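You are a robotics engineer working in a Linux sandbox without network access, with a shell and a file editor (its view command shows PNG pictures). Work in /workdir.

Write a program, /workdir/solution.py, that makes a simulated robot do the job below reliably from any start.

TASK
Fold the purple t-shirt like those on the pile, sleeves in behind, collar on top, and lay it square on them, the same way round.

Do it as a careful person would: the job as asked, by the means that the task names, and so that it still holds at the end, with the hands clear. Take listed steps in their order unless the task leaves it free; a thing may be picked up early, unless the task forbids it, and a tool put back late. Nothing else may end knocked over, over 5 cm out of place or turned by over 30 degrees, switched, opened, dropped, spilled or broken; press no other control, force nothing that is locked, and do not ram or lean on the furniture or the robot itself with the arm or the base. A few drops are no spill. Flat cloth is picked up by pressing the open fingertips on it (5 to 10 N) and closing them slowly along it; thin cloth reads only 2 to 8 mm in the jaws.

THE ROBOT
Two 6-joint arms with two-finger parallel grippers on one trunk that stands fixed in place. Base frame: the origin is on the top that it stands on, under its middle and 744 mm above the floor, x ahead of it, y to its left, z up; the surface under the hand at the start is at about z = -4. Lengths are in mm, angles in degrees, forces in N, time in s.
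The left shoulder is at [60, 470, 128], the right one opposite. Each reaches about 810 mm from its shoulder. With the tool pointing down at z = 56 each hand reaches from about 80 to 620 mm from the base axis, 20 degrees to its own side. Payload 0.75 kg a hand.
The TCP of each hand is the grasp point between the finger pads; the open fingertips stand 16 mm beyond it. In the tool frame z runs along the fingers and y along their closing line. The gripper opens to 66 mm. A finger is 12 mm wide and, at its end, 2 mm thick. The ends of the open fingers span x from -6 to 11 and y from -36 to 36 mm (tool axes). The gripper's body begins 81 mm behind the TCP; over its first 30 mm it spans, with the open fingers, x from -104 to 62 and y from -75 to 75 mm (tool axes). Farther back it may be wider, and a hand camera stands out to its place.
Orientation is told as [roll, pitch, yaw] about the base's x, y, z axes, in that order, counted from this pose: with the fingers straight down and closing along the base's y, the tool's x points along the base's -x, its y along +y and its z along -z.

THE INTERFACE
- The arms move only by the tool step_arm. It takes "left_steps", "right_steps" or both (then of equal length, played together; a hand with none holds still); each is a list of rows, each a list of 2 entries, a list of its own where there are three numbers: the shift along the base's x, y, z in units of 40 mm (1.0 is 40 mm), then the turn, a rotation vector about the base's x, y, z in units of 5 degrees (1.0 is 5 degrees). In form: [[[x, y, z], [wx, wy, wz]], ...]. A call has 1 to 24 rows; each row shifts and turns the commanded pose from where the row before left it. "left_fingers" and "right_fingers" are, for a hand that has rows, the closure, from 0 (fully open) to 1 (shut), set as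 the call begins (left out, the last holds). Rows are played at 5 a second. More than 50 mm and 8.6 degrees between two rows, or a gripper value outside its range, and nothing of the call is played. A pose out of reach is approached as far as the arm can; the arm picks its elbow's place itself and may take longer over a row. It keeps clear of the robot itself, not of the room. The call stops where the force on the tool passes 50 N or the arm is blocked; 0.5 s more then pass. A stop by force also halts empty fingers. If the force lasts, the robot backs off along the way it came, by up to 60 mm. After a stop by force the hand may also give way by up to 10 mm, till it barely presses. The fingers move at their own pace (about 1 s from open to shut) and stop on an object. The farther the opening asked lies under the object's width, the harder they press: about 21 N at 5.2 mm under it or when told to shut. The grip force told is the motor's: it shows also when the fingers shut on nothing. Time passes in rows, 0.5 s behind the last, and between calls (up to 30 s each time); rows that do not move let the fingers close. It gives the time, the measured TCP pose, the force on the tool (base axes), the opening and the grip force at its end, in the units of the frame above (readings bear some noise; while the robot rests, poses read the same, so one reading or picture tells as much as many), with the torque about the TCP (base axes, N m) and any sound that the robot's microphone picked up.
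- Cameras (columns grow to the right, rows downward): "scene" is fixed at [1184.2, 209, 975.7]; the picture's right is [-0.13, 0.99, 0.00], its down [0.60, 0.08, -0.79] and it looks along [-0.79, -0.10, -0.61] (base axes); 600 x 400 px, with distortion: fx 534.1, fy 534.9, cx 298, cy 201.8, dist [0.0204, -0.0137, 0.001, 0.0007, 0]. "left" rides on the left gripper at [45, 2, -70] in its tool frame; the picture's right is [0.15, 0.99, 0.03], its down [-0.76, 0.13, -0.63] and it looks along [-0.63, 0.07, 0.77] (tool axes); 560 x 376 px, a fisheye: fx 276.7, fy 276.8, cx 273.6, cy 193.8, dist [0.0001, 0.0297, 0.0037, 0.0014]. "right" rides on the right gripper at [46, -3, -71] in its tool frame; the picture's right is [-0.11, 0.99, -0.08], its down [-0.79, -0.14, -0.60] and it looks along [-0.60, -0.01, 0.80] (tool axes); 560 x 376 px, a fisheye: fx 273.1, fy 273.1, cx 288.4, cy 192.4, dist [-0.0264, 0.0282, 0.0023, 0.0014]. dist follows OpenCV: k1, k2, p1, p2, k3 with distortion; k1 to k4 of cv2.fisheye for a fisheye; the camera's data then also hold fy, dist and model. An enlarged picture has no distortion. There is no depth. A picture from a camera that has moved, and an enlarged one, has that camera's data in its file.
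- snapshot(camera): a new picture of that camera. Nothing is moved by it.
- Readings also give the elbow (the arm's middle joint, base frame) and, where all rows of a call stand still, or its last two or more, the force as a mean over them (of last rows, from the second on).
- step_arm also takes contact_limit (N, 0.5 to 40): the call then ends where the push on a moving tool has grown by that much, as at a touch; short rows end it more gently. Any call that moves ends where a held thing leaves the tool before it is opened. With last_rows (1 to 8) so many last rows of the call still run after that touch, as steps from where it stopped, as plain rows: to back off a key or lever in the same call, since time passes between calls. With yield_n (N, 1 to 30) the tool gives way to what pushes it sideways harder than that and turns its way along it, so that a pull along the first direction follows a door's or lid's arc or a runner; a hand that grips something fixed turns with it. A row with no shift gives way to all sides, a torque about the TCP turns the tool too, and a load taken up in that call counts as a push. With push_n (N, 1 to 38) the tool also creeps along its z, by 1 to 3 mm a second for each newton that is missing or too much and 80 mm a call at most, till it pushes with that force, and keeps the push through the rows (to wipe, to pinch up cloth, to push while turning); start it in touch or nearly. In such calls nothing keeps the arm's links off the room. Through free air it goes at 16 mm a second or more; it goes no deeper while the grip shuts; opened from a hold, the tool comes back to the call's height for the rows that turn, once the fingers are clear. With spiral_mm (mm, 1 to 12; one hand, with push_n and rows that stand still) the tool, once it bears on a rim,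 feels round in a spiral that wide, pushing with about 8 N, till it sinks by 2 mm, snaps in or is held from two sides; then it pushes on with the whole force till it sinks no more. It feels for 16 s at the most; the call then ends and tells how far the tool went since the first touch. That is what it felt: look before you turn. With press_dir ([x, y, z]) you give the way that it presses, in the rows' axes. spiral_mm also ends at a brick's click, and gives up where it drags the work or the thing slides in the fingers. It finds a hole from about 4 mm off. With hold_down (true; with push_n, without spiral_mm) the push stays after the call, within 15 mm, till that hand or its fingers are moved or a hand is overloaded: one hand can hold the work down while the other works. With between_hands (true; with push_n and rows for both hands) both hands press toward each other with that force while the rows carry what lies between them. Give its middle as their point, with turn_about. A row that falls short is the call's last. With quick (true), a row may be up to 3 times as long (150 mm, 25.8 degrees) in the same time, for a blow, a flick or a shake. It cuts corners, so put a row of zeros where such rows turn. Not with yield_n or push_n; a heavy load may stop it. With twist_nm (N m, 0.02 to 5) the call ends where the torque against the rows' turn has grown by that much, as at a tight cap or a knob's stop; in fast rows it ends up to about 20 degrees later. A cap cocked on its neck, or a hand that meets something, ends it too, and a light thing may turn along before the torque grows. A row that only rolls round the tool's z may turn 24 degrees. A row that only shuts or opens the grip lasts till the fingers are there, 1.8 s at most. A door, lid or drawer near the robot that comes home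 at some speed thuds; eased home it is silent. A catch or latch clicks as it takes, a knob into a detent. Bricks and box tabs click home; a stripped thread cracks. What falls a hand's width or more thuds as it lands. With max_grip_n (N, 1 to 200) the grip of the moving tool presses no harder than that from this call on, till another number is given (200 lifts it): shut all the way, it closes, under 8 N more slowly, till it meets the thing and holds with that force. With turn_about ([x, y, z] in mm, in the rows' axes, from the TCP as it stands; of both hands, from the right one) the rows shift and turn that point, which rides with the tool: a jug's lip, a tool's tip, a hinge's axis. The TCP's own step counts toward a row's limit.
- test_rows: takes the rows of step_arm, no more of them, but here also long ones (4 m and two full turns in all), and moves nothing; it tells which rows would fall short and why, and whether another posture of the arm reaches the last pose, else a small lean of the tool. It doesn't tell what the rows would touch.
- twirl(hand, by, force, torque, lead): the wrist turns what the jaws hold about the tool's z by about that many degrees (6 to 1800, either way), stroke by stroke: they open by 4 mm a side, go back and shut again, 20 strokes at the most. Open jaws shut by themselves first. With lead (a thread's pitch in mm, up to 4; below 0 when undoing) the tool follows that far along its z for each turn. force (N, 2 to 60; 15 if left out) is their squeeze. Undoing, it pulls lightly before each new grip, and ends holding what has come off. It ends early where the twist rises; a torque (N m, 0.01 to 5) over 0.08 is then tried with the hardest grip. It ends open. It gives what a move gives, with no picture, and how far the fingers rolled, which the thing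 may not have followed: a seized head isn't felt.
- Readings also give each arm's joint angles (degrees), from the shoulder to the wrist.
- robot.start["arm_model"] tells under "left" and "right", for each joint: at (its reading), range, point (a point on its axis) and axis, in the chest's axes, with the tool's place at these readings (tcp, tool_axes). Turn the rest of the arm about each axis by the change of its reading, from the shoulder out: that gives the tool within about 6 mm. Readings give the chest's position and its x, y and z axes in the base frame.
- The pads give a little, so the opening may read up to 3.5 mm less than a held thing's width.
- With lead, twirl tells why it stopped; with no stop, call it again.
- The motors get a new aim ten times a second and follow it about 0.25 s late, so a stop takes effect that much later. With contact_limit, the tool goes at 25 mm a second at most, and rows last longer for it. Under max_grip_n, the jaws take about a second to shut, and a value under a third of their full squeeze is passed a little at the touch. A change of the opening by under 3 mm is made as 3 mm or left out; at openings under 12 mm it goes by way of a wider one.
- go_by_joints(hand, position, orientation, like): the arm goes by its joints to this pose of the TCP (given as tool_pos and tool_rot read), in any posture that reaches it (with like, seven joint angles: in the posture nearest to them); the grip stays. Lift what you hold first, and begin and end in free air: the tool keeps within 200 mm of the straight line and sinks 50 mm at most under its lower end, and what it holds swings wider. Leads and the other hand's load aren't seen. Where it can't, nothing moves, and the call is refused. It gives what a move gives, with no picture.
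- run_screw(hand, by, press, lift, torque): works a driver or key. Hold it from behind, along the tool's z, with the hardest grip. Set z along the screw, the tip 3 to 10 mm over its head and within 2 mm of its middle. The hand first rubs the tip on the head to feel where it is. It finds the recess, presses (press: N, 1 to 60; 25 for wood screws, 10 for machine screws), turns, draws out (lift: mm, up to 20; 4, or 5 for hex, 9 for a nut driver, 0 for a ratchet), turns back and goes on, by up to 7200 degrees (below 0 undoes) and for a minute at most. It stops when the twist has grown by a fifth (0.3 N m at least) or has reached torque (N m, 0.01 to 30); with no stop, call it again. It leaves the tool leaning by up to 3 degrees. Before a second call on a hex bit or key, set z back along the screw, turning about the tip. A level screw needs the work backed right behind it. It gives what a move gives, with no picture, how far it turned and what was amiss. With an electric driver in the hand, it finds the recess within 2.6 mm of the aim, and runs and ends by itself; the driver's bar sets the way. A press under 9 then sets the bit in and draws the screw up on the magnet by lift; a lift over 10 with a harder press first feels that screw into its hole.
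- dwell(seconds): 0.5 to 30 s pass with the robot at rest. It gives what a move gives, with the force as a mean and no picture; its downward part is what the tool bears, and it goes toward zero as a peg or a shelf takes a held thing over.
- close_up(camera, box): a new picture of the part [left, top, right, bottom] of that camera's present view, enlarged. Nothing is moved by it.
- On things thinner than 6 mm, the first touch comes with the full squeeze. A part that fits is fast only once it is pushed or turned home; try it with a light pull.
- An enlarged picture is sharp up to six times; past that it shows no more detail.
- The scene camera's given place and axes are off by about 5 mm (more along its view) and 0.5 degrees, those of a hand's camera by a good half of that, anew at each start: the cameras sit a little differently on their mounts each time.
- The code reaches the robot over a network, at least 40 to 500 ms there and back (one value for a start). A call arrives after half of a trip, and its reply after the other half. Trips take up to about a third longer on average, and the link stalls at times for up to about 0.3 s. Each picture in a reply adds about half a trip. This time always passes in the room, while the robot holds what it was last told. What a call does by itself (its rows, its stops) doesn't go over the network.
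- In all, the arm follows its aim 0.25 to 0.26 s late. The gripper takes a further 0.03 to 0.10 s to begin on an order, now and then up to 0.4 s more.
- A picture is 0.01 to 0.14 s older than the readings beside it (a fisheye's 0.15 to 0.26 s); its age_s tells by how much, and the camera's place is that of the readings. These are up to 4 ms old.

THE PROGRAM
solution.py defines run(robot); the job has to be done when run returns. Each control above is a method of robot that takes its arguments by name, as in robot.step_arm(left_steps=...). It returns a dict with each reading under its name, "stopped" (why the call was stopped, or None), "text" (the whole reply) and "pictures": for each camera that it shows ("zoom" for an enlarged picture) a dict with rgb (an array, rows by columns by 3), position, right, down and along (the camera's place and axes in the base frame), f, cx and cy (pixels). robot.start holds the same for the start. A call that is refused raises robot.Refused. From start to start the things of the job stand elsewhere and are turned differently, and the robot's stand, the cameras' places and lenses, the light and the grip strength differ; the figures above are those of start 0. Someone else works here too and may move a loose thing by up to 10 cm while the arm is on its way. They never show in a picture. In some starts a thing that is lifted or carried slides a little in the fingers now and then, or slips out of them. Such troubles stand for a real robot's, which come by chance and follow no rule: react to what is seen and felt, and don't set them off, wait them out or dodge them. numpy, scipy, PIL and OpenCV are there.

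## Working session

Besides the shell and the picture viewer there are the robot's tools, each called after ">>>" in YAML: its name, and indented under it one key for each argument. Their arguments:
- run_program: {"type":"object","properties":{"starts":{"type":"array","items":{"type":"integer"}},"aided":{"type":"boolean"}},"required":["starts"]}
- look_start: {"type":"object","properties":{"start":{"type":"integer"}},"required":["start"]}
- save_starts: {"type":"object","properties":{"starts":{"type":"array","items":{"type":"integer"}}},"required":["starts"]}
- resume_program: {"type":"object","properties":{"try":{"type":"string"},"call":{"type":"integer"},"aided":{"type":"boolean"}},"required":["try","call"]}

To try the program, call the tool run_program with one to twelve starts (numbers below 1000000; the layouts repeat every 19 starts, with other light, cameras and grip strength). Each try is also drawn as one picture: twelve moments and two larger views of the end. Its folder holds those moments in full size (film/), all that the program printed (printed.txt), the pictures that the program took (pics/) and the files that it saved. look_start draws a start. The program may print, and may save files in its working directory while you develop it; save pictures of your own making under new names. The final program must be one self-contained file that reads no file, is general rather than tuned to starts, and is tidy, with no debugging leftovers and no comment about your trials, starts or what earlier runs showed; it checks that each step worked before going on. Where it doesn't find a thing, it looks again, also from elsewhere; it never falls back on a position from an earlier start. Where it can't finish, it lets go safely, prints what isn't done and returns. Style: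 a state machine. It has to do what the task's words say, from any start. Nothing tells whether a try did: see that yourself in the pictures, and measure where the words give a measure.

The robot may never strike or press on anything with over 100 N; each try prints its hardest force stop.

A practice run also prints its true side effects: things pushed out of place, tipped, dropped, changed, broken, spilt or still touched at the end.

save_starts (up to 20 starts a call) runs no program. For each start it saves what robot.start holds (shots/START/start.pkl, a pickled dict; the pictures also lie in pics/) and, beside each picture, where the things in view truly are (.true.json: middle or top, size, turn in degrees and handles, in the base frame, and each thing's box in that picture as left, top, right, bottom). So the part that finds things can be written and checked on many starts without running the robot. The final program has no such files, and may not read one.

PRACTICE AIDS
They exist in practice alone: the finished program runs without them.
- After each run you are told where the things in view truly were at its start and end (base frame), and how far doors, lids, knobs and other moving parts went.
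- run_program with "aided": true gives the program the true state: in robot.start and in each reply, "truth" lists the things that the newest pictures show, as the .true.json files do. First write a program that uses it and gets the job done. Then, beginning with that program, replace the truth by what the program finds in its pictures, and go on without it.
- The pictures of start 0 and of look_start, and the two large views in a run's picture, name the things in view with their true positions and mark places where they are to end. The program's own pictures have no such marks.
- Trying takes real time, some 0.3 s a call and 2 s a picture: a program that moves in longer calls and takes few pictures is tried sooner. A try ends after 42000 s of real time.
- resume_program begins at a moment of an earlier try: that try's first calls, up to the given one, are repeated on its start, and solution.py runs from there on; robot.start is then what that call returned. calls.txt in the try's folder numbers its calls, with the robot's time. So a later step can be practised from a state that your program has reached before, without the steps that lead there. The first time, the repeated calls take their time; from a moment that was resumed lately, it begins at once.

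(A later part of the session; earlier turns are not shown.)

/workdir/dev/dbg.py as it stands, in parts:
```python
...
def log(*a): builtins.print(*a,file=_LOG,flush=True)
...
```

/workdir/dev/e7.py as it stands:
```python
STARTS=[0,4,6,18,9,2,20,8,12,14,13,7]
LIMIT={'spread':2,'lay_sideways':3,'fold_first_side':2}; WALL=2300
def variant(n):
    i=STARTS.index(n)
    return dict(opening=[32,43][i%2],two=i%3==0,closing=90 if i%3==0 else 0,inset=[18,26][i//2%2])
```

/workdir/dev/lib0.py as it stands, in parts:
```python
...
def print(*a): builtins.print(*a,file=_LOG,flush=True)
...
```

```bash
cd /workdir && cat src/*.py dev/dbg.py dev/x1.py dev/e7.py | diff - solution.py && echo same; cat dev/load.py dev/maps.py dev/mont.py
```

```text
same
import sys,pickle,glob,os
sys.path.insert(0,'/workdir/dev')
exec(''.join(open(f).read() for f in sorted(glob.glob('/workdir/src/*.py'))))
np.set_printoptions(suppress=True,precision=1,linewidth=200)
def shots(d):
    S=[]
    with open(d+'/shots.pkl','rb') as f:
        while True:
            try: s=pickle.load(f)
            except EOFError: break
            s['rgb']=cv2.imread(d+'/pics/'+s['file'])[...,::-1].copy(); S.append(s)
    return S
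def grid(ims,cols,out='/workdir/m.png'):
    ims=list(ims)
    while len(ims)%cols: ims.append(ims[0]*0)
    cv2.imwrite(out,np.vstack([np.hstack(ims[r:r+cols]) for r in range(0,len(ims),cols)]))
def looks(d):
    """{tag: (views, truth)} of a run."""
    st=pickle.load(open(d+'/start.pkl','rb')); E=pickle.load(open(d+'/errors.pkl','rb'))
    A={h:Arm(h,st) for h in HANDS}
    for h in HANDS: A[h].errors=E[h]
    out={}
    with open(d+'/shots.pkl','rb') as f:
        while True:
            try: s=pickle.load(f)
            except EOFError: break
            if s['tag'] and s['cam']!='scene' and not s['zoom']:
                s['rgb']=cv2.imread(d+'/pics/'+s['file'])[...,::-1].copy()
                e=out.setdefault(s['tag'],[[],None]); e[0].append(View(s,A[s['cam']],s['read']))
                for t in s['truth'] or []:
                    if 'purple' in t['name']: e[1]=t
    return out
class Canvas:
    def __init__(s,O,k=1.0,x=(0,580),y=(-400,400),gain=235):
        s.k=k;s.x=x;s.y=y
        X,Y=np.meshgrid(np.arange(x[1],x[0],-1/k),np.arange(y[1],y[0],-1/k),indexing='ij')
        s.im=(np.nan_to_num(sample(O.colours,cells(np.stack([X,Y],-1))))[...,::-1]*gain).clip(0,255).astype(np.uint8).copy()
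    def px(s,p): p=np.asarray(p,float); return np.round(np.stack([(s.y[1]-p[...,1]),(s.x[1]-p[...,0])],-1)*s.k*4).astype(np.int32)
    def line(s,P,c=(0,255,0),closed=True): cv2.polylines(s.im,[s.px(P)],closed,c,1,cv2.LINE_AA,2)
    def dot(s,p,c=(0,0,255),r=3): cv2.circle(s.im,tuple(s.px(np.asarray(p)[:2]).tolist()),int(r*4),c,-1,cv2.LINE_AA,2)
    def text(s,t,row=0): cv2.putText(s.im,t,(3,13+14*row),0,.45,(0,0,230),1)
    def truth(s,t):
        if t:
            for i,p in enumerate(t['own_corners']+[t['neck']]): s.dot(p,[(0,0,255),(0,160,255),(255,0,0),(255,200,0),(0,200,0)][i],2.5)
import sys,glob,cv2,numpy as np
run=sys.argv[1]; cols=int(sys.argv[2]); sc=float(sys.argv[3]); first=int(sys.argv[4]); starts=sys.argv[5:] or sorted((d.split('start')[-1] for d in glob.glob(f'/workdir/runs/{run}_start*')),key=int)
rows=[]
for s in starts:
    fs=sorted(glob.glob(f'/workdir/runs/{run}_start{s}/map*.png'))[first:][:cols]
    ims=[cv2.imread(f)[15:300,40:440] for f in fs]
    ims=[cv2.resize(i,None,fx=sc,fy=sc,interpolation=cv2.INTER_AREA if sc<1 else cv2.INTER_CUBIC) for i in ims+[np.zeros((285,400,3),np.uint8)]*(cols-len(ims))]
    cv2.putText(ims[0],s,(4,ims[0].shape[0]-6),0,.7,(0,200,255),2); rows.append(np.hstack(ims))
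per=max(1,int(1700//rows[0].shape[1]))
while len(rows)%per: rows.append(rows[0]*0)
cv2.imwrite('/workdir/m.png',np.vstack([np.hstack(rows[i:i+per]) for i in range(0,len(rows),per)]))
import sys,cv2,numpy as np,os
def mont(files,out,cols=3,w=600,h=400):
    ims=[]
    for f in files:
        im=cv2.imread(f); s=min(w/im.shape[1],h/im.shape[0]); im=cv2.resize(im,None,fx=s,fy=s,interpolation=cv2.INTER_AREA if s<1 else cv2.INTER_CUBIC)
        c=np.zeros((h,w,3),np.uint8); c[:im.shape[0],:im.shape[1]]=im[:h,:w]
        p=f.split('/'); cv2.putText(c,(p[1]+' ' if len(p)>2 else '')+p[-1][:-4],(4,14),0,0.45,(0,255,255),1); ims.append(c)
    while len(ims)%cols: ims.append(ims[0]*0)
    cv2.imwrite(out,np.vstack([np.hstack(ims[i:i+cols]) for i in range(0,len(ims),cols)]))
if __name__=='__main__':
    a=sys.argv; mont(a[4:],'/workdir/m.png',int(a[1]),int(a[2]),int(a[3]))
```

>>> run_program:
  starts: [0,4,6,18,9,2,20,8,12,14,13,7]
  aided: true

```text
start 0: the program ran to its end; ended at 159 s after 102 calls; force stops 0; side effects: none; picture: runs/010_start0/film.png
truly, at the start (base frame, mm): purple t-shirt middle [264.0, -166.0, 21.0], its own corners (two of the hem, then the upper outer ends) [[248.0, -156.0, -3.0], [271.0, -219.0, -3.0], [286.0, -258.0, 1.0], [213.0, -81.0, -4.0]], the middle of its top edge [243.0, -279.0, -3.0], 24% lying open; folded t-shirt middle [264.0, 314.0, 27.0], turned 81.0 degrees; folded t-shirt middle [255.0, 316.0, 6.0], turned 78.0 degrees
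truly, at the end (base frame, mm): purple t-shirt middle [274.0, 143.0, 25.0], its own corners (two of the hem, then the upper outer ends) [[301.0, 201.0, 35.0], [186.0, 210.0, 0.0], [329.0, 60.0, 1.0], [318.0, 195.0, -4.0]], the middle of its top edge [310.0, 76.0, -3.0], 19% lying open; folded t-shirt middle [264.0, 314.0, 27.0], turned 81.0 degrees; folded t-shirt middle [255.0, 316.0, 6.0], turned 78.0 degrees

start 4: the program ran to its end; ended at 295 s after 189 calls; force stops 0; side effects: none; picture: runs/010_start4/film.png
truly, at the start (base frame, mm): purple t-shirt middle [282.0, -137.0, 21.0], its own corners (two of the hem, then the upper outer ends) [[267.0, -125.0, -4.0], [283.0, -190.0, -4.0], [293.0, -231.0, 0.0], [239.0, -47.0, -4.0]], the middle of its top edge [249.0, -247.0, -4.0], 24% lying open; folded t-shirt middle [183.0, 228.0, 26.0], turned 95.0 degrees; folded t-shirt middle [171.0, 220.0, 5.0], turned 93.0 degrees
truly, at the end (base frame, mm): purple t-shirt middle [359.0, 146.0, 25.0], its own corners (two of the hem, then the upper outer ends) [[306.0, 98.0, 3.0], [497.0, 187.0, 2.0], [358.0, 153.0, -4.0], [284.0, 106.0, -4.0]], the middle of its top edge [283.0, 223.0, 40.0], 23% lying open; folded t-shirt middle [183.0, 228.0, 26.0], turned 95.0 degrees; folded t-shirt middle [171.0, 220.0, 5.0], turned 93.0 degrees

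start 6: the program ran to its end; ended at 163 s after 106 calls; force stops 0; side effects: none; picture: runs/010_start6/film.png
truly, at the start (base frame, mm): purple t-shirt middle [210.0, 207.0, 23.0], its own corners (two of the hem, then the upper outer ends) [[228.0, 201.0, -2.0], [192.0, 257.0, -2.0], [169.0, 292.0, 2.0], [279.0, 136.0, -2.0]], the middle of its top edge [206.0, 322.0, -2.0], 24% lying open; folded t-shirt middle [288.0, -322.0, 28.0], turned -68.0 degrees; folded t-shirt middle [296.0, -309.0, 7.0], turned -71.0 degrees
truly, at the end (base frame, mm): purple t-shirt middle [257.0, 32.0, 4.0], its own corners (two of the hem, then the upper outer ends) [[130.0, -181.0, 13.0], [402.0, -155.0, 5.0], [449.0, 137.0, -2.0], [131.0, 86.0, 10.0]], the middle of its top edge [222.0, 213.0, -1.0], 79% lying open; folded t-shirt middle [288.0, -322.0, 28.0], turned -68.0 degrees; folded t-shirt middle [296.0, -309.0, 7.0], turned -71.0 degrees

start 18: the program ran to its end; ended at 75 s after 54 calls; force stops 0; side effects: none; picture: runs/010_start18/film.png
truly, at the start (base frame, mm): purple t-shirt middle [223.0, -172.0, 21.0], its own corners (two of the hem, then the upper outer ends) [[205.0, -166.0, -3.0], [242.0, -222.0, -3.0], [266.0, -257.0, 1.0], [153.0, -103.0, -4.0]], the middle of its top edge [230.0, -287.0, -3.0], 24% lying open; folded t-shirt middle [200.0, 238.0, 27.0], turned 64.0 degrees; folded t-shirt middle [191.0, 234.0, 5.0], turned 61.0 degrees
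truly, at the end (base frame, mm): purple t-shirt middle [252.0, -184.0, 29.0], its own corners (two of the hem, then the upper outer ends) [[358.0, -137.0, 0.0], [255.0, -190.0, -3.0], [316.0, -268.0, -4.0], [159.0, -227.0, 2.0]], the middle of its top edge [222.0, -206.0, 38.0], 19% lying open; folded t-shirt middle [200.0, 238.0, 27.0], turned 64.0 degrees; folded t-shirt middle [191.0, 234.0, 5.0], turned 61.0 degrees

start 9: the program ran to its end; ended at 168 s after 117 calls; force stops 0; side effects: none; picture: runs/010_start9/film.png
truly, at the start (base frame, mm): purple t-shirt middle [216.0, -266.0, 16.0], its own corners (two of the hem, then the upper outer ends) [[198.0, -259.0, -9.0], [231.0, -317.0, -8.0], [252.0, -354.0, -4.0], [151.0, -191.0, -9.0]], the middle of its top edge [214.0, -381.0, -8.0], 24% lying open; folded t-shirt middle [168.0, 229.0, 21.0], turned 113.0 degrees; folded t-shirt middle [160.0, 217.0, 0.0], turned 110.0 degrees
truly, at the end (base frame, mm): purple t-shirt middle [247.0, -166.0, -2.0], its own corners (two of the hem, then the upper outer ends) [[326.0, 57.0, -8.0], [144.0, -68.0, 7.0], [114.0, -312.0, 1.0], [423.0, -166.0, -9.0]], the middle of its top edge [268.0, -316.0, -8.0], 70% lying open; folded t-shirt middle [168.0, 229.0, 21.0], turned 113.0 degrees; folded t-shirt middle [160.0, 217.0, 0.0], turned 110.0 degrees

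start 2: the program ran to its end; ended at 160 s after 102 calls; force stops 0; side effects: none; picture: runs/010_start2/film.png
truly, at the start (base frame, mm): purple t-shirt middle [217.0, -180.0, 21.0], its own corners (two of the hem, then the upper outer ends) [[199.0, -176.0, -3.0], [241.0, -228.0, -3.0], [268.0, -261.0, 1.0], [141.0, -117.0, -3.0]], the middle of its top edge [234.0, -294.0, -3.0], 24% lying open; folded t-shirt middle [170.0, 257.0, 27.0], turned 96.0 degrees; folded t-shirt middle [161.0, 254.0, 6.0], turned 93.0 degrees
truly, at the end (base frame, mm): purple t-shirt middle [209.0, -134.0, 1.0], its own corners (two of the hem, then the upper outer ends) [[66.0, 91.0, -3.0], [353.0, 78.0, 4.0], [418.0, -254.0, -44.0], [25.0, -170.0, -3.0]], the middle of its top edge [216.0, -312.0, -3.0], 85% lying open; folded t-shirt middle [170.0, 257.0, 27.0], turned 96.0 degrees; folded t-shirt middle [161.0, 254.0, 6.0], turned 93.0 degrees

start 20: the program ran to its end; ended at 229 s after 121 calls; force stops 0; side effects: none; picture: runs/010_start20/film.png
truly, at the start (base frame, mm): purple t-shirt middle [240.0, 282.0, 19.0], its own corners (two of the hem, then the upper outer ends) [[258.0, 274.0, -6.0], [227.0, 334.0, -6.0], [208.0, 371.0, -2.0], [301.0, 204.0, -6.0]], the middle of its top edge [247.0, 397.0, -6.0], 24% lying open; folded t-shirt middle [141.0, -242.0, 24.0], turned -113.0 degrees; folded t-shirt middle [150.0, -242.0, 3.0], turned -116.0 degrees
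truly, at the end (base frame, mm): purple t-shirt middle [242.0, -114.0, 20.0], its own corners (two of the hem, then the upper outer ends) [[255.0, -88.0, 36.0], [156.0, -163.0, 2.0], [275.0, -68.0, 7.0], [242.0, -22.0, -4.0]], the middle of its top edge [222.0, -109.0, -6.0], 17% lying open; folded t-shirt middle [138.0, -268.0, 24.0], turned -120.0 degrees; folded t-shirt middle [149.0, -261.0, 3.0], turned -122.0 degrees

start 8: the program ran to its end; ended at 76 s after 56 calls; force stops 0; side effects: none; picture: runs/010_start8/film.png
truly, at the start (base frame, mm): purple t-shirt middle [112.0, -152.0, 25.0], its own corners (two of the hem, then the upper outer ends) [[99.0, -138.0, 0.0], [105.0, -205.0, 1.0], [109.0, -247.0, 5.0], [85.0, -57.0, 0.0]], the middle of its top edge [62.0, -256.0, 1.0], 24% lying open
truly, at the end (base frame, mm): purple t-shirt middle [254.0, -196.0, 30.0], its own corners (two of the hem, then the upper outer ends) [[327.0, -119.0, 1.0], [256.0, -158.0, 1.0], [291.0, -264.0, 0.0], [231.0, -250.0, 3.0]], the middle of its top edge [212.0, -230.0, 53.0], 19% lying open; folded t-shirt middle [123.0, 239.0, 30.0], turned 107.0 degrees; folded t-shirt middle [114.0, 233.0, 9.0], turned 104.0 degrees

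start 12: the program ran to its end; ended at 167 s after 104 calls; force stops 0; side effects: none; picture: runs/010_start12/film.png
truly, at the start (base frame, mm): purple t-shirt middle [118.0, -214.0, 17.0], its own corners (two of the hem, then the upper outer ends) [[99.0, -213.0, -7.0], [150.0, -256.0, -7.0], [183.0, -283.0, -3.0], [31.0, -166.0, -8.0]], the middle of its top edge [157.0, -322.0, -7.0], 24% lying open; folded t-shirt middle [115.0, 228.0, 23.0], turned 95.0 degrees; folded t-shirt middle [103.0, 221.0, 2.0], turned 92.0 degrees
truly, at the end (base frame, mm): purple t-shirt middle [218.0, -118.0, -2.0], its own corners (two of the hem, then the upper outer ends) [[113.0, 100.0, 5.0], [345.0, 62.0, 7.0], [409.0, -225.0, -43.0], [88.0, -196.0, -2.0]], the middle of its top edge [196.0, -306.0, -4.0], 76% lying open; folded t-shirt middle [115.0, 228.0, 23.0], turned 95.0 degrees; folded t-shirt middle [103.0, 221.0, 2.0], turned 92.0 degrees

start 14: the program ran to its end; ended at 260 s after 146 calls; force stops 0; side effects: kid tee is still touched; picture: runs/010_start14/film.png
truly, at the start (base frame, mm): purple t-shirt middle [181.0, -87.0, 20.0], its own corners (two of the hem, then the upper outer ends) [[162.0, -83.0, -5.0], [203.0, -136.0, -5.0], [230.0, -168.0, -1.0], [105.0, -23.0, -5.0]], the middle of its top edge [196.0, -201.0, -5.0], 24% lying open; folded t-shirt middle [286.0, 302.0, 25.0], turned 92.0 degrees; folded t-shirt middle [275.0, 297.0, 4.0], turned 90.0 degrees
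truly, at the end (base frame, mm): purple t-shirt middle [145.0, 0.0, 5.0], its own corners (two of the hem, then the upper outer ends) [[150.0, -127.0, -5.0], [64.0, -205.0, -5.0], [324.0, -20.0, 1.0], [237.0, 58.0, 6.0]], the middle of its top edge [200.0, 121.0, -2.0], 44% lying open; folded t-shirt middle [286.0, 302.0, 25.0], turned 92.0 degrees; folded t-shirt middle [275.0, 297.0, 4.0], turned 90.0 degrees

start 13: the program ran to its end; ended at 168 s after 109 calls; force stops 0; side effects: none; picture: runs/010_start13/film.png
truly, at the start (base frame, mm): purple t-shirt middle [260.0, -225.0, 25.0], its own corners (two of the hem, then the upper outer ends) [[242.0, -225.0, 1.0], [292.0, -268.0, 1.0], [325.0, -295.0, 5.0], [174.0, -177.0, 1.0]], the middle of its top edge [299.0, -334.0, 1.0], 24% lying open; folded t-shirt middle [210.0, 253.0, 31.0], turned 87.0 degrees; folded t-shirt middle [200.0, 255.0, 10.0], turned 84.0 degrees
truly, at the end (base frame, mm): purple t-shirt middle [252.0, -104.0, 3.0], its own corners (two of the hem, then the upper outer ends) [[63.0, 84.0, 5.0], [361.0, 130.0, 2.0], [493.0, -162.0, -22.0], [121.0, -281.0, 15.0]], the middle of its top edge [295.0, -286.0, 2.0], 90% lying open; folded t-shirt middle [210.0, 253.0, 31.0], turned 87.0 degrees; folded t-shirt middle [200.0, 255.0, 10.0], turned 84.0 degrees

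start 7: the program ran to its end; ended at 88 s after 65 calls; force stops 0; side effects: none; picture: runs/010_start7/film.png
truly, at the start (base frame, mm): purple t-shirt middle [225.0, 194.0, 24.0], its own corners (two of the hem, then the upper outer ends) [[244.0, 190.0, 0.0], [202.0, 243.0, 0.0], [176.0, 275.0, 4.0], [300.0, 130.0, 0.0]], the middle of its top edge [210.0, 308.0, 0.0], 24% lying open; folded t-shirt middle [309.0, -325.0, 30.0], turned -56.0 degrees; folded t-shirt middle [315.0, -320.0, 9.0], turned -59.0 degrees
truly, at the end (base frame, mm): purple t-shirt middle [256.0, 152.0, 30.0], its own corners (two of the hem, then the upper outer ends) [[339.0, 71.0, 12.0], [270.0, 239.0, 2.0], [197.0, 215.0, 20.0], [349.0, 178.0, 7.0]], the middle of its top edge [283.0, 241.0, 22.0], 22% lying open; folded t-shirt middle [309.0, -325.0, 30.0], turned -56.0 degrees; folded t-shirt middle [315.0, -320.0, 9.0], turned -59.0 degrees
```

```bash
cd /workdir && python dev/maps.py 010 7 0.62 1 0 4 6 18 9 2 && cp m.png m1.png && python dev/maps.py 010 7 0.62 1 20 8 12 14 13 7; for s in 0 4 6 18 9 2 20 8 12 14 13 7; do echo "== $s: $(grep -E 'STATE|SETBACK|LIMIT' runs/010_start$s/log.txt | grep -v -E 'inspect|prepare' | sed 's/STATE //' | tr '\n' ';')"; done
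```

```text
== 0: spread;SETBACK stopped in row 1 (right hand): the held thing left the tool; the commanded pose is now the measured one;spread;lay_sideways;SETBACK stopped in row 2 (right hand): the held thing left the tool; the commanded pose is now the measured one;LIMIT spread;
== 4: spread;lay_sideways;lay_sideways;lay_sideways;fold_first_side;check_first_side;fold_second_side;check_strip;halve;check_packet;stack;SETBACK an arm fell short of its pose;SETBACK2 an arm fell short of its pose;spread;SETBACK stopped in row 1 (right hand): the held thing left the tool; the commanded pose is now the measured one;SETBACK2 stopped in row 1 (right hand): the held thing left the tool; the commanded pose is now the measured one;LIMIT spread;
== 6: spread;lay_sideways;lay_sideways;lay_sideways;LIMIT lay_sideways;
== 18: spread;SETBACK stopped in row 2 (left hand): the held thing left the tool; the commanded pose is now the measured one;spread;SETBACK the left hand holds no cloth;LIMIT spread;
== 9: spread;lay_sideways;lay_sideways;lay_sideways;LIMIT lay_sideways;
== 2: spread;lay_sideways;lay_sideways;lay_sideways;LIMIT lay_sideways;
== 20: spread;lay_sideways;lay_sideways;lay_sideways;SETBACK stopped in row 3 (left hand): the held thing left the tool; the commanded pose is now the measured one;spread;SETBACK the right hand holds no cloth;SETBACK2 an arm fell short of its pose;SETBACK an arm fell short of its pose;LIMIT spread;
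== 8: spread;SETBACK stopped in row 1 (left hand): the held thing left the tool; the commanded pose is now the measured one;spread;SETBACK the right hand holds no cloth;SETBACK2 stopped in row 2 (right hand): the held thing left the tool; the commanded pose is now the measured one;LIMIT spread;
== 12: spread;lay_sideways;lay_sideways;lay_sideways;LIMIT lay_sideways;
== 14: spread;lay_sideways;lay_sideways;fold_first_side;check_first_side;fold_second_side;check_strip;halve;SETBACK an arm fell short of its pose;SETBACK an arm fell short of its pose;spread;LIMIT spread;
== 13: spread;lay_sideways;lay_sideways;lay_sideways;LIMIT lay_sideways;
== 7: spread;SETBACK stopped in row 1 (right hand): the held thing left the tool; the commanded pose is now the measured one;SETBACK2 stopped in row 1 (right hand): the held thing left the tool; the commanded pose is now the measured one;spread;SETBACK stopped in row 2 (right hand): the held thing left the tool; the commanded pose is now the measured one;LIMIT spread;
```

View /workdir/m1.png

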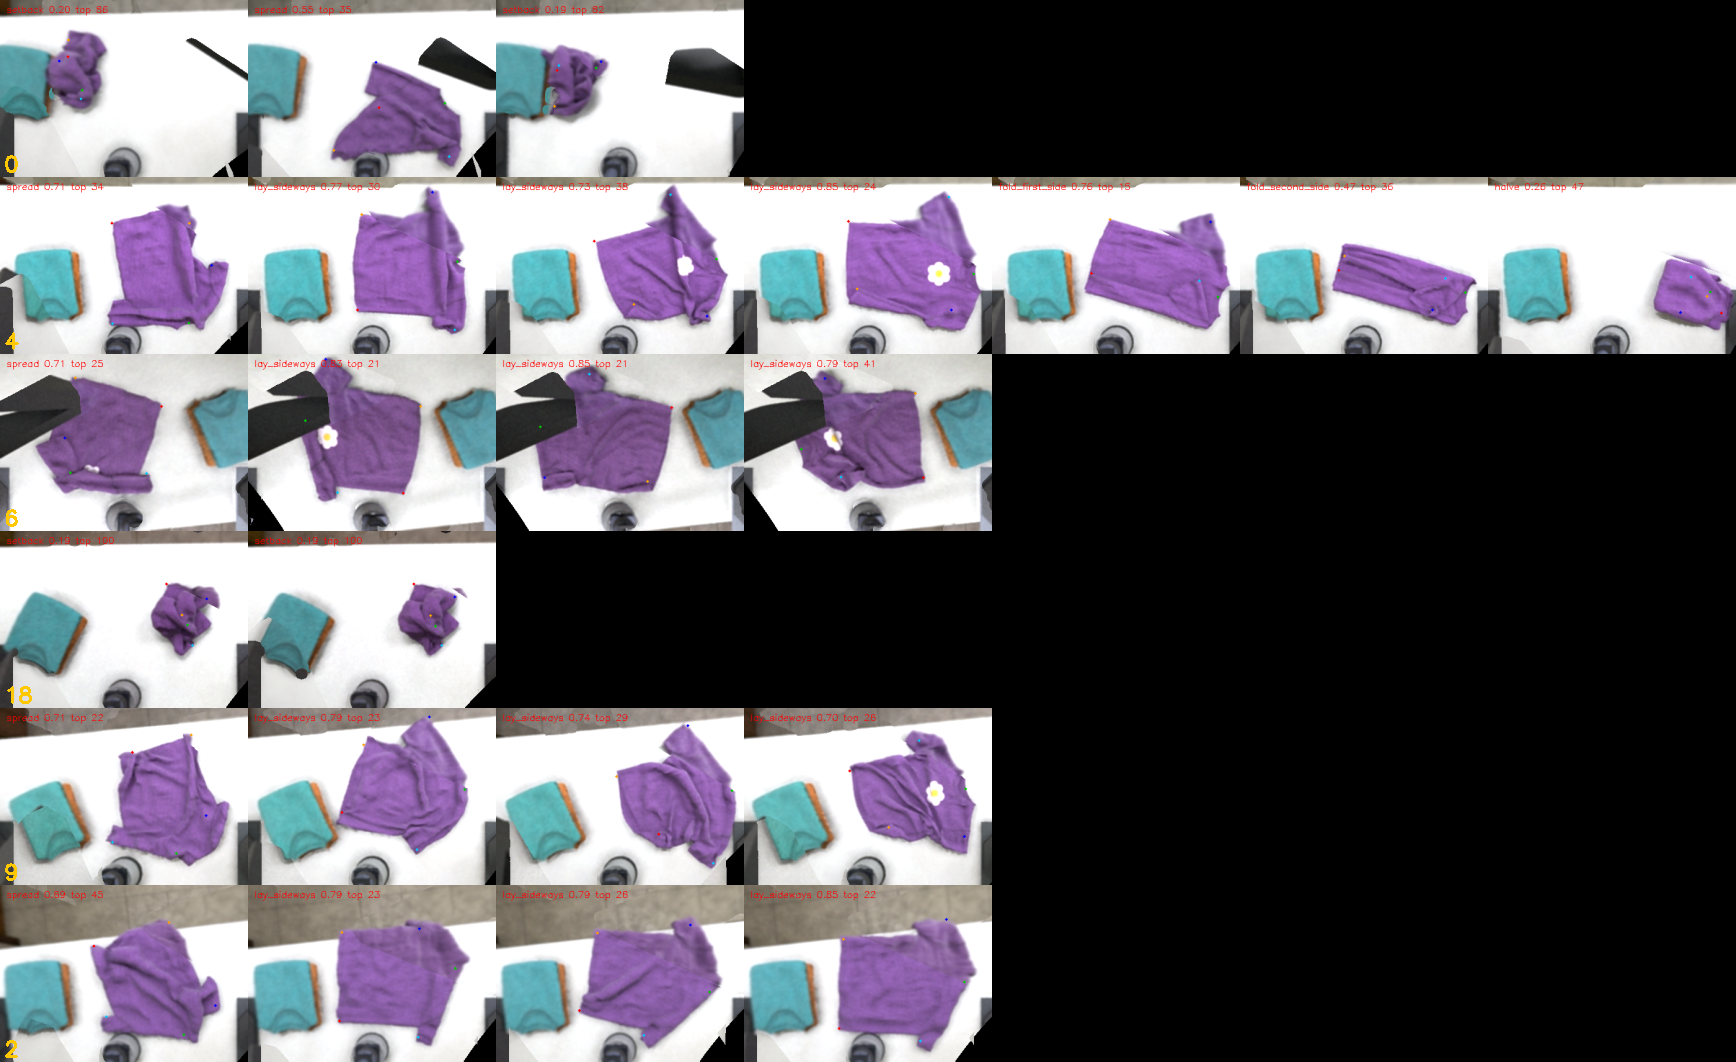

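View /workdir/m.png

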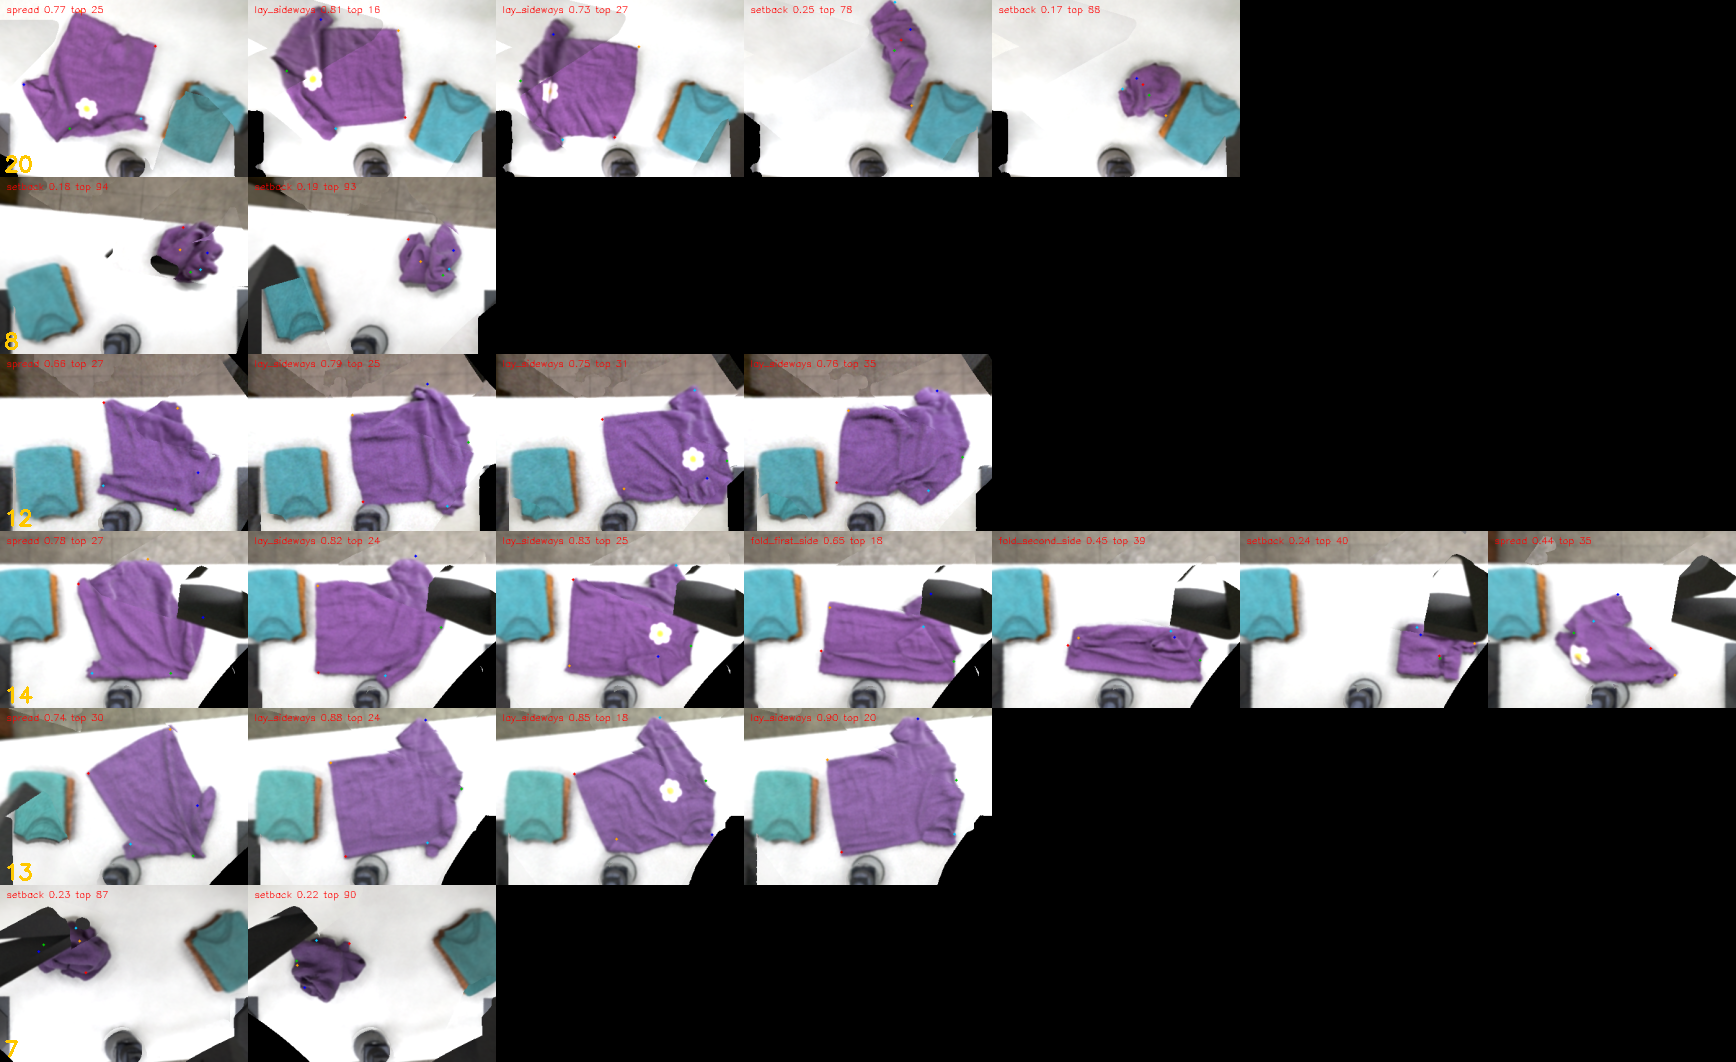

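```bash
cd /workdir && cat > dev/ten.py <<'E'
import sys,re,glob
for d in sorted(glob.glob(f'/workdir/runs/{sys.argv[1]}_start*'),key=lambda d:int(d.split('start')[-1])):
    out='';print('==',d.split('start')[-1])
    for l in open(d+'/log.txt'):
        if l.startswith('STATE'):
            if out.count(' ')>1: print(out)
            out=l.split()[1]+' '
        elif 'set_fingers<pinch' in l: out+=' '.join(re.findall(r'g[\d.]+/\d+',l))+' | '
        elif ' lift_pair' in l: out+=' '.join(re.findall(r'g[\d.]+/\d+',l))+' | '
        elif l.startswith('   tension'): a=l.split(); out+='%s@%s '%(a[1],a[3])
        elif l.startswith('SETBACK'): out+=l[:50].strip()+' '
        elif 'TROUBLE' in l: out+='T'+l.split(']')[0].split('[')[1].replace(' ','')+' '
    print(out)
E
python dev/ten.py 010
```

```text
== 0
spread g3.4/21 g5.5/4 | 0.9@218 0.9@218 0.3@232 0.3@232 0.5@245 0.5@245 0.3@269 0.3@269 1.1@275 1.1@275 1.5@287 1.5@287 2.1@300 2.1@300 3.4@311 3.4@311 3.9@324 3.9@324 4.0@336 4.0@336 SETBACK stopped in row 1 (right hand): the held th 
spread g3.4/22 g7.4/14 | 0.2@207 0.2@207 2.7@224 2.7@224 1.1@233 1.1@233 1.0@246 1.0@246 0.8@271 0.8@271 0.6@279 0.6@279 1.9@290 1.9@290 0.2@303 0.2@303 0.8@318 0.8@318 -0.2@333 -0.2@333 1.1@348 1.1@348 0.9@362 0.9@362 0.6@380 0.6@380 0.9@390 0.9@390 0.9@403 0.9@403 1.0@416 1.0@416 1.7@435 1.7@435 1.7@445 1.7@445 2.6@456 2.6@456 2.9@468 2.9@468 
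lay_sideways T2 T3 T3 g5.0/3 g4.3/4 | 0.7@286 0.7@286 -0.1@300 -0.1@300 1.4@319 1.4@319 1.6@327 1.6@327 2.8@336 2.8@336 2.9@348 2.9@348 4.9@359 4.9@359 SETBACK stopped in row 2 (right hand): the held th 
inspect 
== 2
spread g2.4/32 g4.8/6 | -1.2@223 -1.2@223 -1.7@238 -1.7@238 -1.0@252 -1.0@252 -0.3@266 -0.3@266 -0.2@279 -0.2@279 1.7@291 1.7@291 1.7@302 1.7@302 2.9@314 2.9@314 5.5@325 
lay_sideways g2.5/33 g8.3/8 | -0.1@226 -0.1@226 -0.4@245 -0.4@245 1.1@255 1.1@255 2.4@265 2.4@265 3.6@277 3.6@277 5.5@287 
lay_sideways g2.2/33 g4.5/5 | 1.5@280 1.5@280 1.7@295 1.7@295 1.3@307 1.3@307 3.1@325 3.1@325 4.3@329 4.3@329 5.5@340 5.5@340 8.3@348 
lay_sideways g2.9/33 g2.9/33 | 0.5@241 0.5@241 1.8@255 1.8@255 -0.0@270 -0.0@270 0.9@285 0.9@285 0.7@298 0.7@298 2.9@310 2.9@310 5.3@324 
inspect 
== 4
spread g1.9/33 g3.0/33 | 3.6@220 3.6@220 1.9@235 1.9@235 1.6@248 1.6@248 1.2@263 1.2@263 1.9@276 1.9@276 2.3@290 2.3@290 3.9@307 3.9@307 4.9@315 4.9@315 7.4@328 
lay_sideways g2.3/33 g3.8/13 | -1.0@273 -1.0@273 1.2@282 1.2@282 0.6@300 0.6@300 2.4@306 2.4@306 2.7@317 2.7@317 3.5@327 3.5@327 6.3@336 
lay_sideways g4.6/5 g4.2/33 | -0.4@232 -0.4@232 -0.5@246 -0.5@246 0.2@261 0.2@261 0.4@274 0.4@274 0.6@288 0.6@288 2.0@305 2.0@305 2.2@314 2.2@314 3.9@329 3.9@329 5.7@334 
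lay_sideways g3.0/9 g2.7/11 | 3.0@257 3.0@257 0.7@277 0.7@277 1.7@287 1.7@287 1.7@300 1.7@300 1.8@315 1.8@315 0.7@336 0.7@336 0.9@344 0.9@344 0.9@357 0.9@357 0.9@371 0.9@371 0.9@384 0.9@384 1.2@399 1.2@399 2.4@411 2.4@411 
fold_first_side g4.9/6 g6.5/6 | 1.2@349 1.2@349 0.5@367 0.5@367 1.1@379 1.1@379 3.2@391 3.2@391 3.1@401 3.1@401 
fold_second_side g3.4/32 g2.7/33 | 
halve g3.4/33 | 
stack g6.5/18 | SETBACK an arm fell short of its pose SETBACK2 an arm fell short of its pose T1 
spread T0,5 T6 T7 T7 T7 g2.3/33 g8.4/10 | 1.5@194 1.5@194 0.9@209 0.9@209 0.8@223 0.8@223 -0.4@237 -0.4@237 0.9@249 0.9@249 1.1@264 1.1@264 1.8@277 1.8@277 3.2@295 3.2@295 3.3@301 3.3@301 SETBACK stopped in row 1 (right hand): the held th SETBACK2 stopped in row 1 (right hand): the held t T5 
inspect 
== 6
spread g3.8/26 g3.8/26 | 2.8@207 2.8@207 1.9@222 1.9@222 0.8@235 0.8@235 2.0@251 2.0@251 1.6@265 1.6@265 0.1@286 0.1@286 2.3@291 2.3@291 3.3@302 3.3@302 6.1@311 
lay_sideways g3.8/26 g4.8/6 | 2.5@257 2.5@257 3.5@272 3.5@272 2.6@285 2.6@285 3.8@299 3.8@299 2.1@321 2.1@321 5.5@323 5.5@323 8.0@329 
lay_sideways g6.7/6 g2.9/26 | -0.0@307 -0.0@307 -0.2@321 -0.2@321 0.4@336 0.4@336 0.3@348 0.3@348 1.9@360 1.9@360 3.6@373 3.6@373 6.0@386 
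lay_sideways g6.4/3 g3.2/9 | 1.4@302 1.4@302 1.0@315 1.0@315 0.9@329 0.9@329 1.5@343 1.5@343 2.6@356 2.6@356 2.8@368 2.8@368 4.5@380 4.5@380 7.2@394 
inspect 
== 7
spread g3.5/21 g6.2/5 | 0.8@217 0.8@217 1.3@230 1.3@230 2.8@254 2.8@254 1.7@261 1.7@261 0.1@279 0.1@279 1.0@288 1.0@288 2.0@297 2.0@297 4.0@307 4.0@307 SETBACK stopped in row 1 (right hand): the held th SETBACK2 stopped in row 1 (right hand): the held t 
spread g3.9/22 g5.5/4 | -1.4@184 -1.4@184 -1.6@199 -1.6@199 -1.7@213 -1.7@213 -2.2@227 -2.2@227 -2.1@240 -2.1@240 0.3@262 0.3@262 0.4@270 0.4@270 0.7@279 0.7@279 1.0@293 1.0@293 SETBACK stopped in row 2 (right hand): the held th 
inspect 
== 8
spread g4.4/6 g3.3/22 | 2.8@217 2.8@217 2.1@231 2.1@231 1.9@245 1.9@245 2.8@259 2.8@259 3.4@279 3.4@279 4.3@285 4.3@285 6.2@295 6.2@295 6.6@307 6.6@307 7.0@321 7.0@321 SETBACK stopped in row 1 (left hand): the held thi 
spread T1 T1 T1 T1 g3.3/22 g0.0/12 | SETBACK the right hand holds no cloth SETBACK2 stopped in row 2 (right hand): the held t 
inspect 
== 9
spread g3.8/25 g2.9/26 | 1.7@219 1.7@219 -0.1@234 -0.1@234 1.2@248 1.2@248 0.4@263 0.4@263 0.7@277 0.7@277 2.1@290 2.1@290 1.9@310 1.9@310 3.2@316 3.2@316 4.0@325 4.0@325 6.4@335 
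lay_sideways T2 T2 T2 g3.5/7 g7.7/10 | -0.5@268 -0.5@268 0.9@278 0.9@278 1.1@289 1.1@289 2.5@307 2.5@307 3.0@313 3.0@313 3.7@322 3.7@322 6.0@332 
lay_sideways g1.9/24 g3.2/12 | 1.0@278 1.0@278 0.3@299 0.3@299 0.9@307 0.9@307 -0.1@320 -0.1@320 1.0@335 1.0@335 1.3@348 1.3@348 1.3@361 1.3@361 2.1@371 2.1@371 4.4@383 4.4@383 5.8@393 5.8@393 7.3@402 
lay_sideways g6.1/4 g3.8/6 | 0.6@241 0.6@241 0.1@256 0.1@256 0.7@270 0.7@270 0.8@284 0.8@284 0.2@305 0.2@305 1.4@315 1.4@315 1.3@334 1.3@334 2.8@338 2.8@338 2.3@349 2.3@349 4.3@360 4.3@360 6.4@370 
inspect 
== 12
spread g4.4/8 g4.8/7 | -1.8@217 -1.8@217 -0.6@231 -0.6@231 -0.2@246 -0.2@246 -1.0@260 -1.0@260 -0.1@274 -0.1@274 0.7@285 0.7@285 2.0@297 2.0@297 4.1@306 
lay_sideways g2.2/33 g4.2/12 | 1.2@264 1.2@264 0.1@278 0.1@278 0.9@292 0.9@292 0.2@307 0.2@307 1.7@327 1.7@327 0.4@334 0.4@334 3.0@345 3.0@345 3.9@356 3.9@356 5.0@366 
lay_sideways g2.6/33 g4.6/8 | 2.0@253 2.0@253 1.1@267 1.1@267 1.0@282 1.0@282 2.0@296 2.0@296 -0.1@311 -0.1@311 2.2@331 2.2@331 0.8@337 0.8@337 3.0@348 3.0@348 5.2@358 
lay_sideways g2.7/33 g3.7/10 | 0.8@295 0.8@295 0.9@317 0.9@317 1.3@326 1.3@326 0.7@338 0.7@338 1.8@352 1.8@352 2.0@364 2.0@364 4.8@379 4.8@379 6.4@386 
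inspect 
== 13
spread g4.0/30 g3.2/31 | -0.4@221 -0.4@221 0.5@234 0.5@234 0.4@250 0.4@250 0.8@270 0.8@270 -0.1@280 -0.1@280 0.7@290 0.7@290 1.6@303 1.6@303 2.2@314 2.2@314 4.2@325 4.2@325 6.8@336 
lay_sideways g4.4/8 g6.4/15 | 1.0@280 1.0@280 2.8@293 2.8@293 2.4@310 2.4@310 4.6@315 4.6@315 5.9@324 5.9@324 8.3@334 
lay_sideways g3.6/31 g6.4/4 | 0.6@312 0.6@312 1.0@326 1.0@326 0.6@340 0.6@340 1.3@354 1.3@354 3.3@366 3.3@366 4.9@382 4.9@382 6.9@389 
lay_sideways g5.6/4 g6.4/7 | -0.7@305 -0.7@305 -0.1@319 -0.1@319 0.7@332 0.7@332 0.5@346 0.5@346 4.4@363 
inspect 
== 14
spread T1 T1 g4.1/25 g3.5/8 | -3.1@218 -3.1@218 -2.3@230 -2.3@230 -2.0@244 -2.0@244 -2.0@257 -2.0@257 -0.9@271 -0.9@271 0.2@283 0.2@283 4.6@302 
lay_sideways g3.8/25 g6.7/9 | 4.2@270 4.2@270 2.3@283 2.3@283 1.4@303 1.4@303 3.9@310 3.9@310 3.3@325 3.3@325 6.4@332 
lay_sideways g3.2/25 g3.8/25 | 1.5@316 1.5@316 1.3@331 1.3@331 1.8@346 1.8@346 2.3@360 2.3@360 2.7@372 2.7@372 3.9@385 3.9@385 5.6@404 5.6@404 7.5@408 
fold_first_side g5.5/5 g7.0/4 | 1.9@369 1.9@369 1.1@382 1.1@382 0.5@397 0.5@397 1.9@410 1.9@410 
fold_second_side g3.8/8 g4.1/5 | 
halve g3.5/25 g2.9/25 | T0,0,0,0,0,0,1 T1 SETBACK an arm fell short of its pose 
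inspect SETBACK an arm fell short of its pose 
spread g3.8/25 g6.7/9 | -0.6@194 -0.6@194 -1.4@208 -1.4@208 -1.3@222 -1.3@222 -1.2@235 -1.2@235 3.5@255 
inspect 
== 18
spread g3.9/6 g3.1/32 | -0.9@221 -0.9@221 -0.8@234 -0.8@234 -1.2@248 -1.2@248 -0.8@261 -0.8@261 0.3@275 0.3@275 1.3@288 1.3@288 2.5@298 2.5@298 3.2@310 3.2@310 SETBACK stopped in row 2 (left hand): the held thi 
spread g0.0/24 g0.8/33 | SETBACK the left hand holds no cloth 
inspect 
== 20
spread g3.0/33 g6.5/4 | 0.8@219 0.8@219 0.8@233 0.8@233 -0.8@247 -0.8@247 0.8@261 0.8@261 0.2@282 0.2@282 -0.2@291 -0.2@291 0.9@303 0.9@303 1.3@314 1.3@314 2.2@327 2.2@327 4.4@336 4.4@336 7.1@346 
lay_sideways g4.6/34 g3.0/33 | 2.1@243 2.1@243 0.8@257 0.8@257 2.2@272 2.2@272 0.8@285 0.8@285 2.5@298 2.5@298 3.5@309 3.5@309 5.5@319 
lay_sideways g3.4/33 g3.0/33 | 1.3@255 1.3@255 0.2@269 0.2@269 1.7@284 1.7@284 1.6@299 1.6@299 3.2@311 3.2@311 3.5@320 3.5@320 7.1@335 
lay_sideways g6.8/7 g5.7/6 | 2.5@259 2.5@259 3.7@274 3.7@274 2.0@287 2.0@287 2.2@302 2.2@302 2.9@315 2.9@315 1.8@335 1.8@335 3.7@343 3.7@343 5.7@350 5.7@350 6.9@366 SETBACK stopped in row 3 (left hand): the held thi 
spread T2 T2 g3.4/33 g0.0/22 | SETBACK the right hand holds no cloth T30 SETBACK2 an arm fell short of its pose T22 
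inspect SETBACK an arm fell short of its pose T6 
inspect 
```

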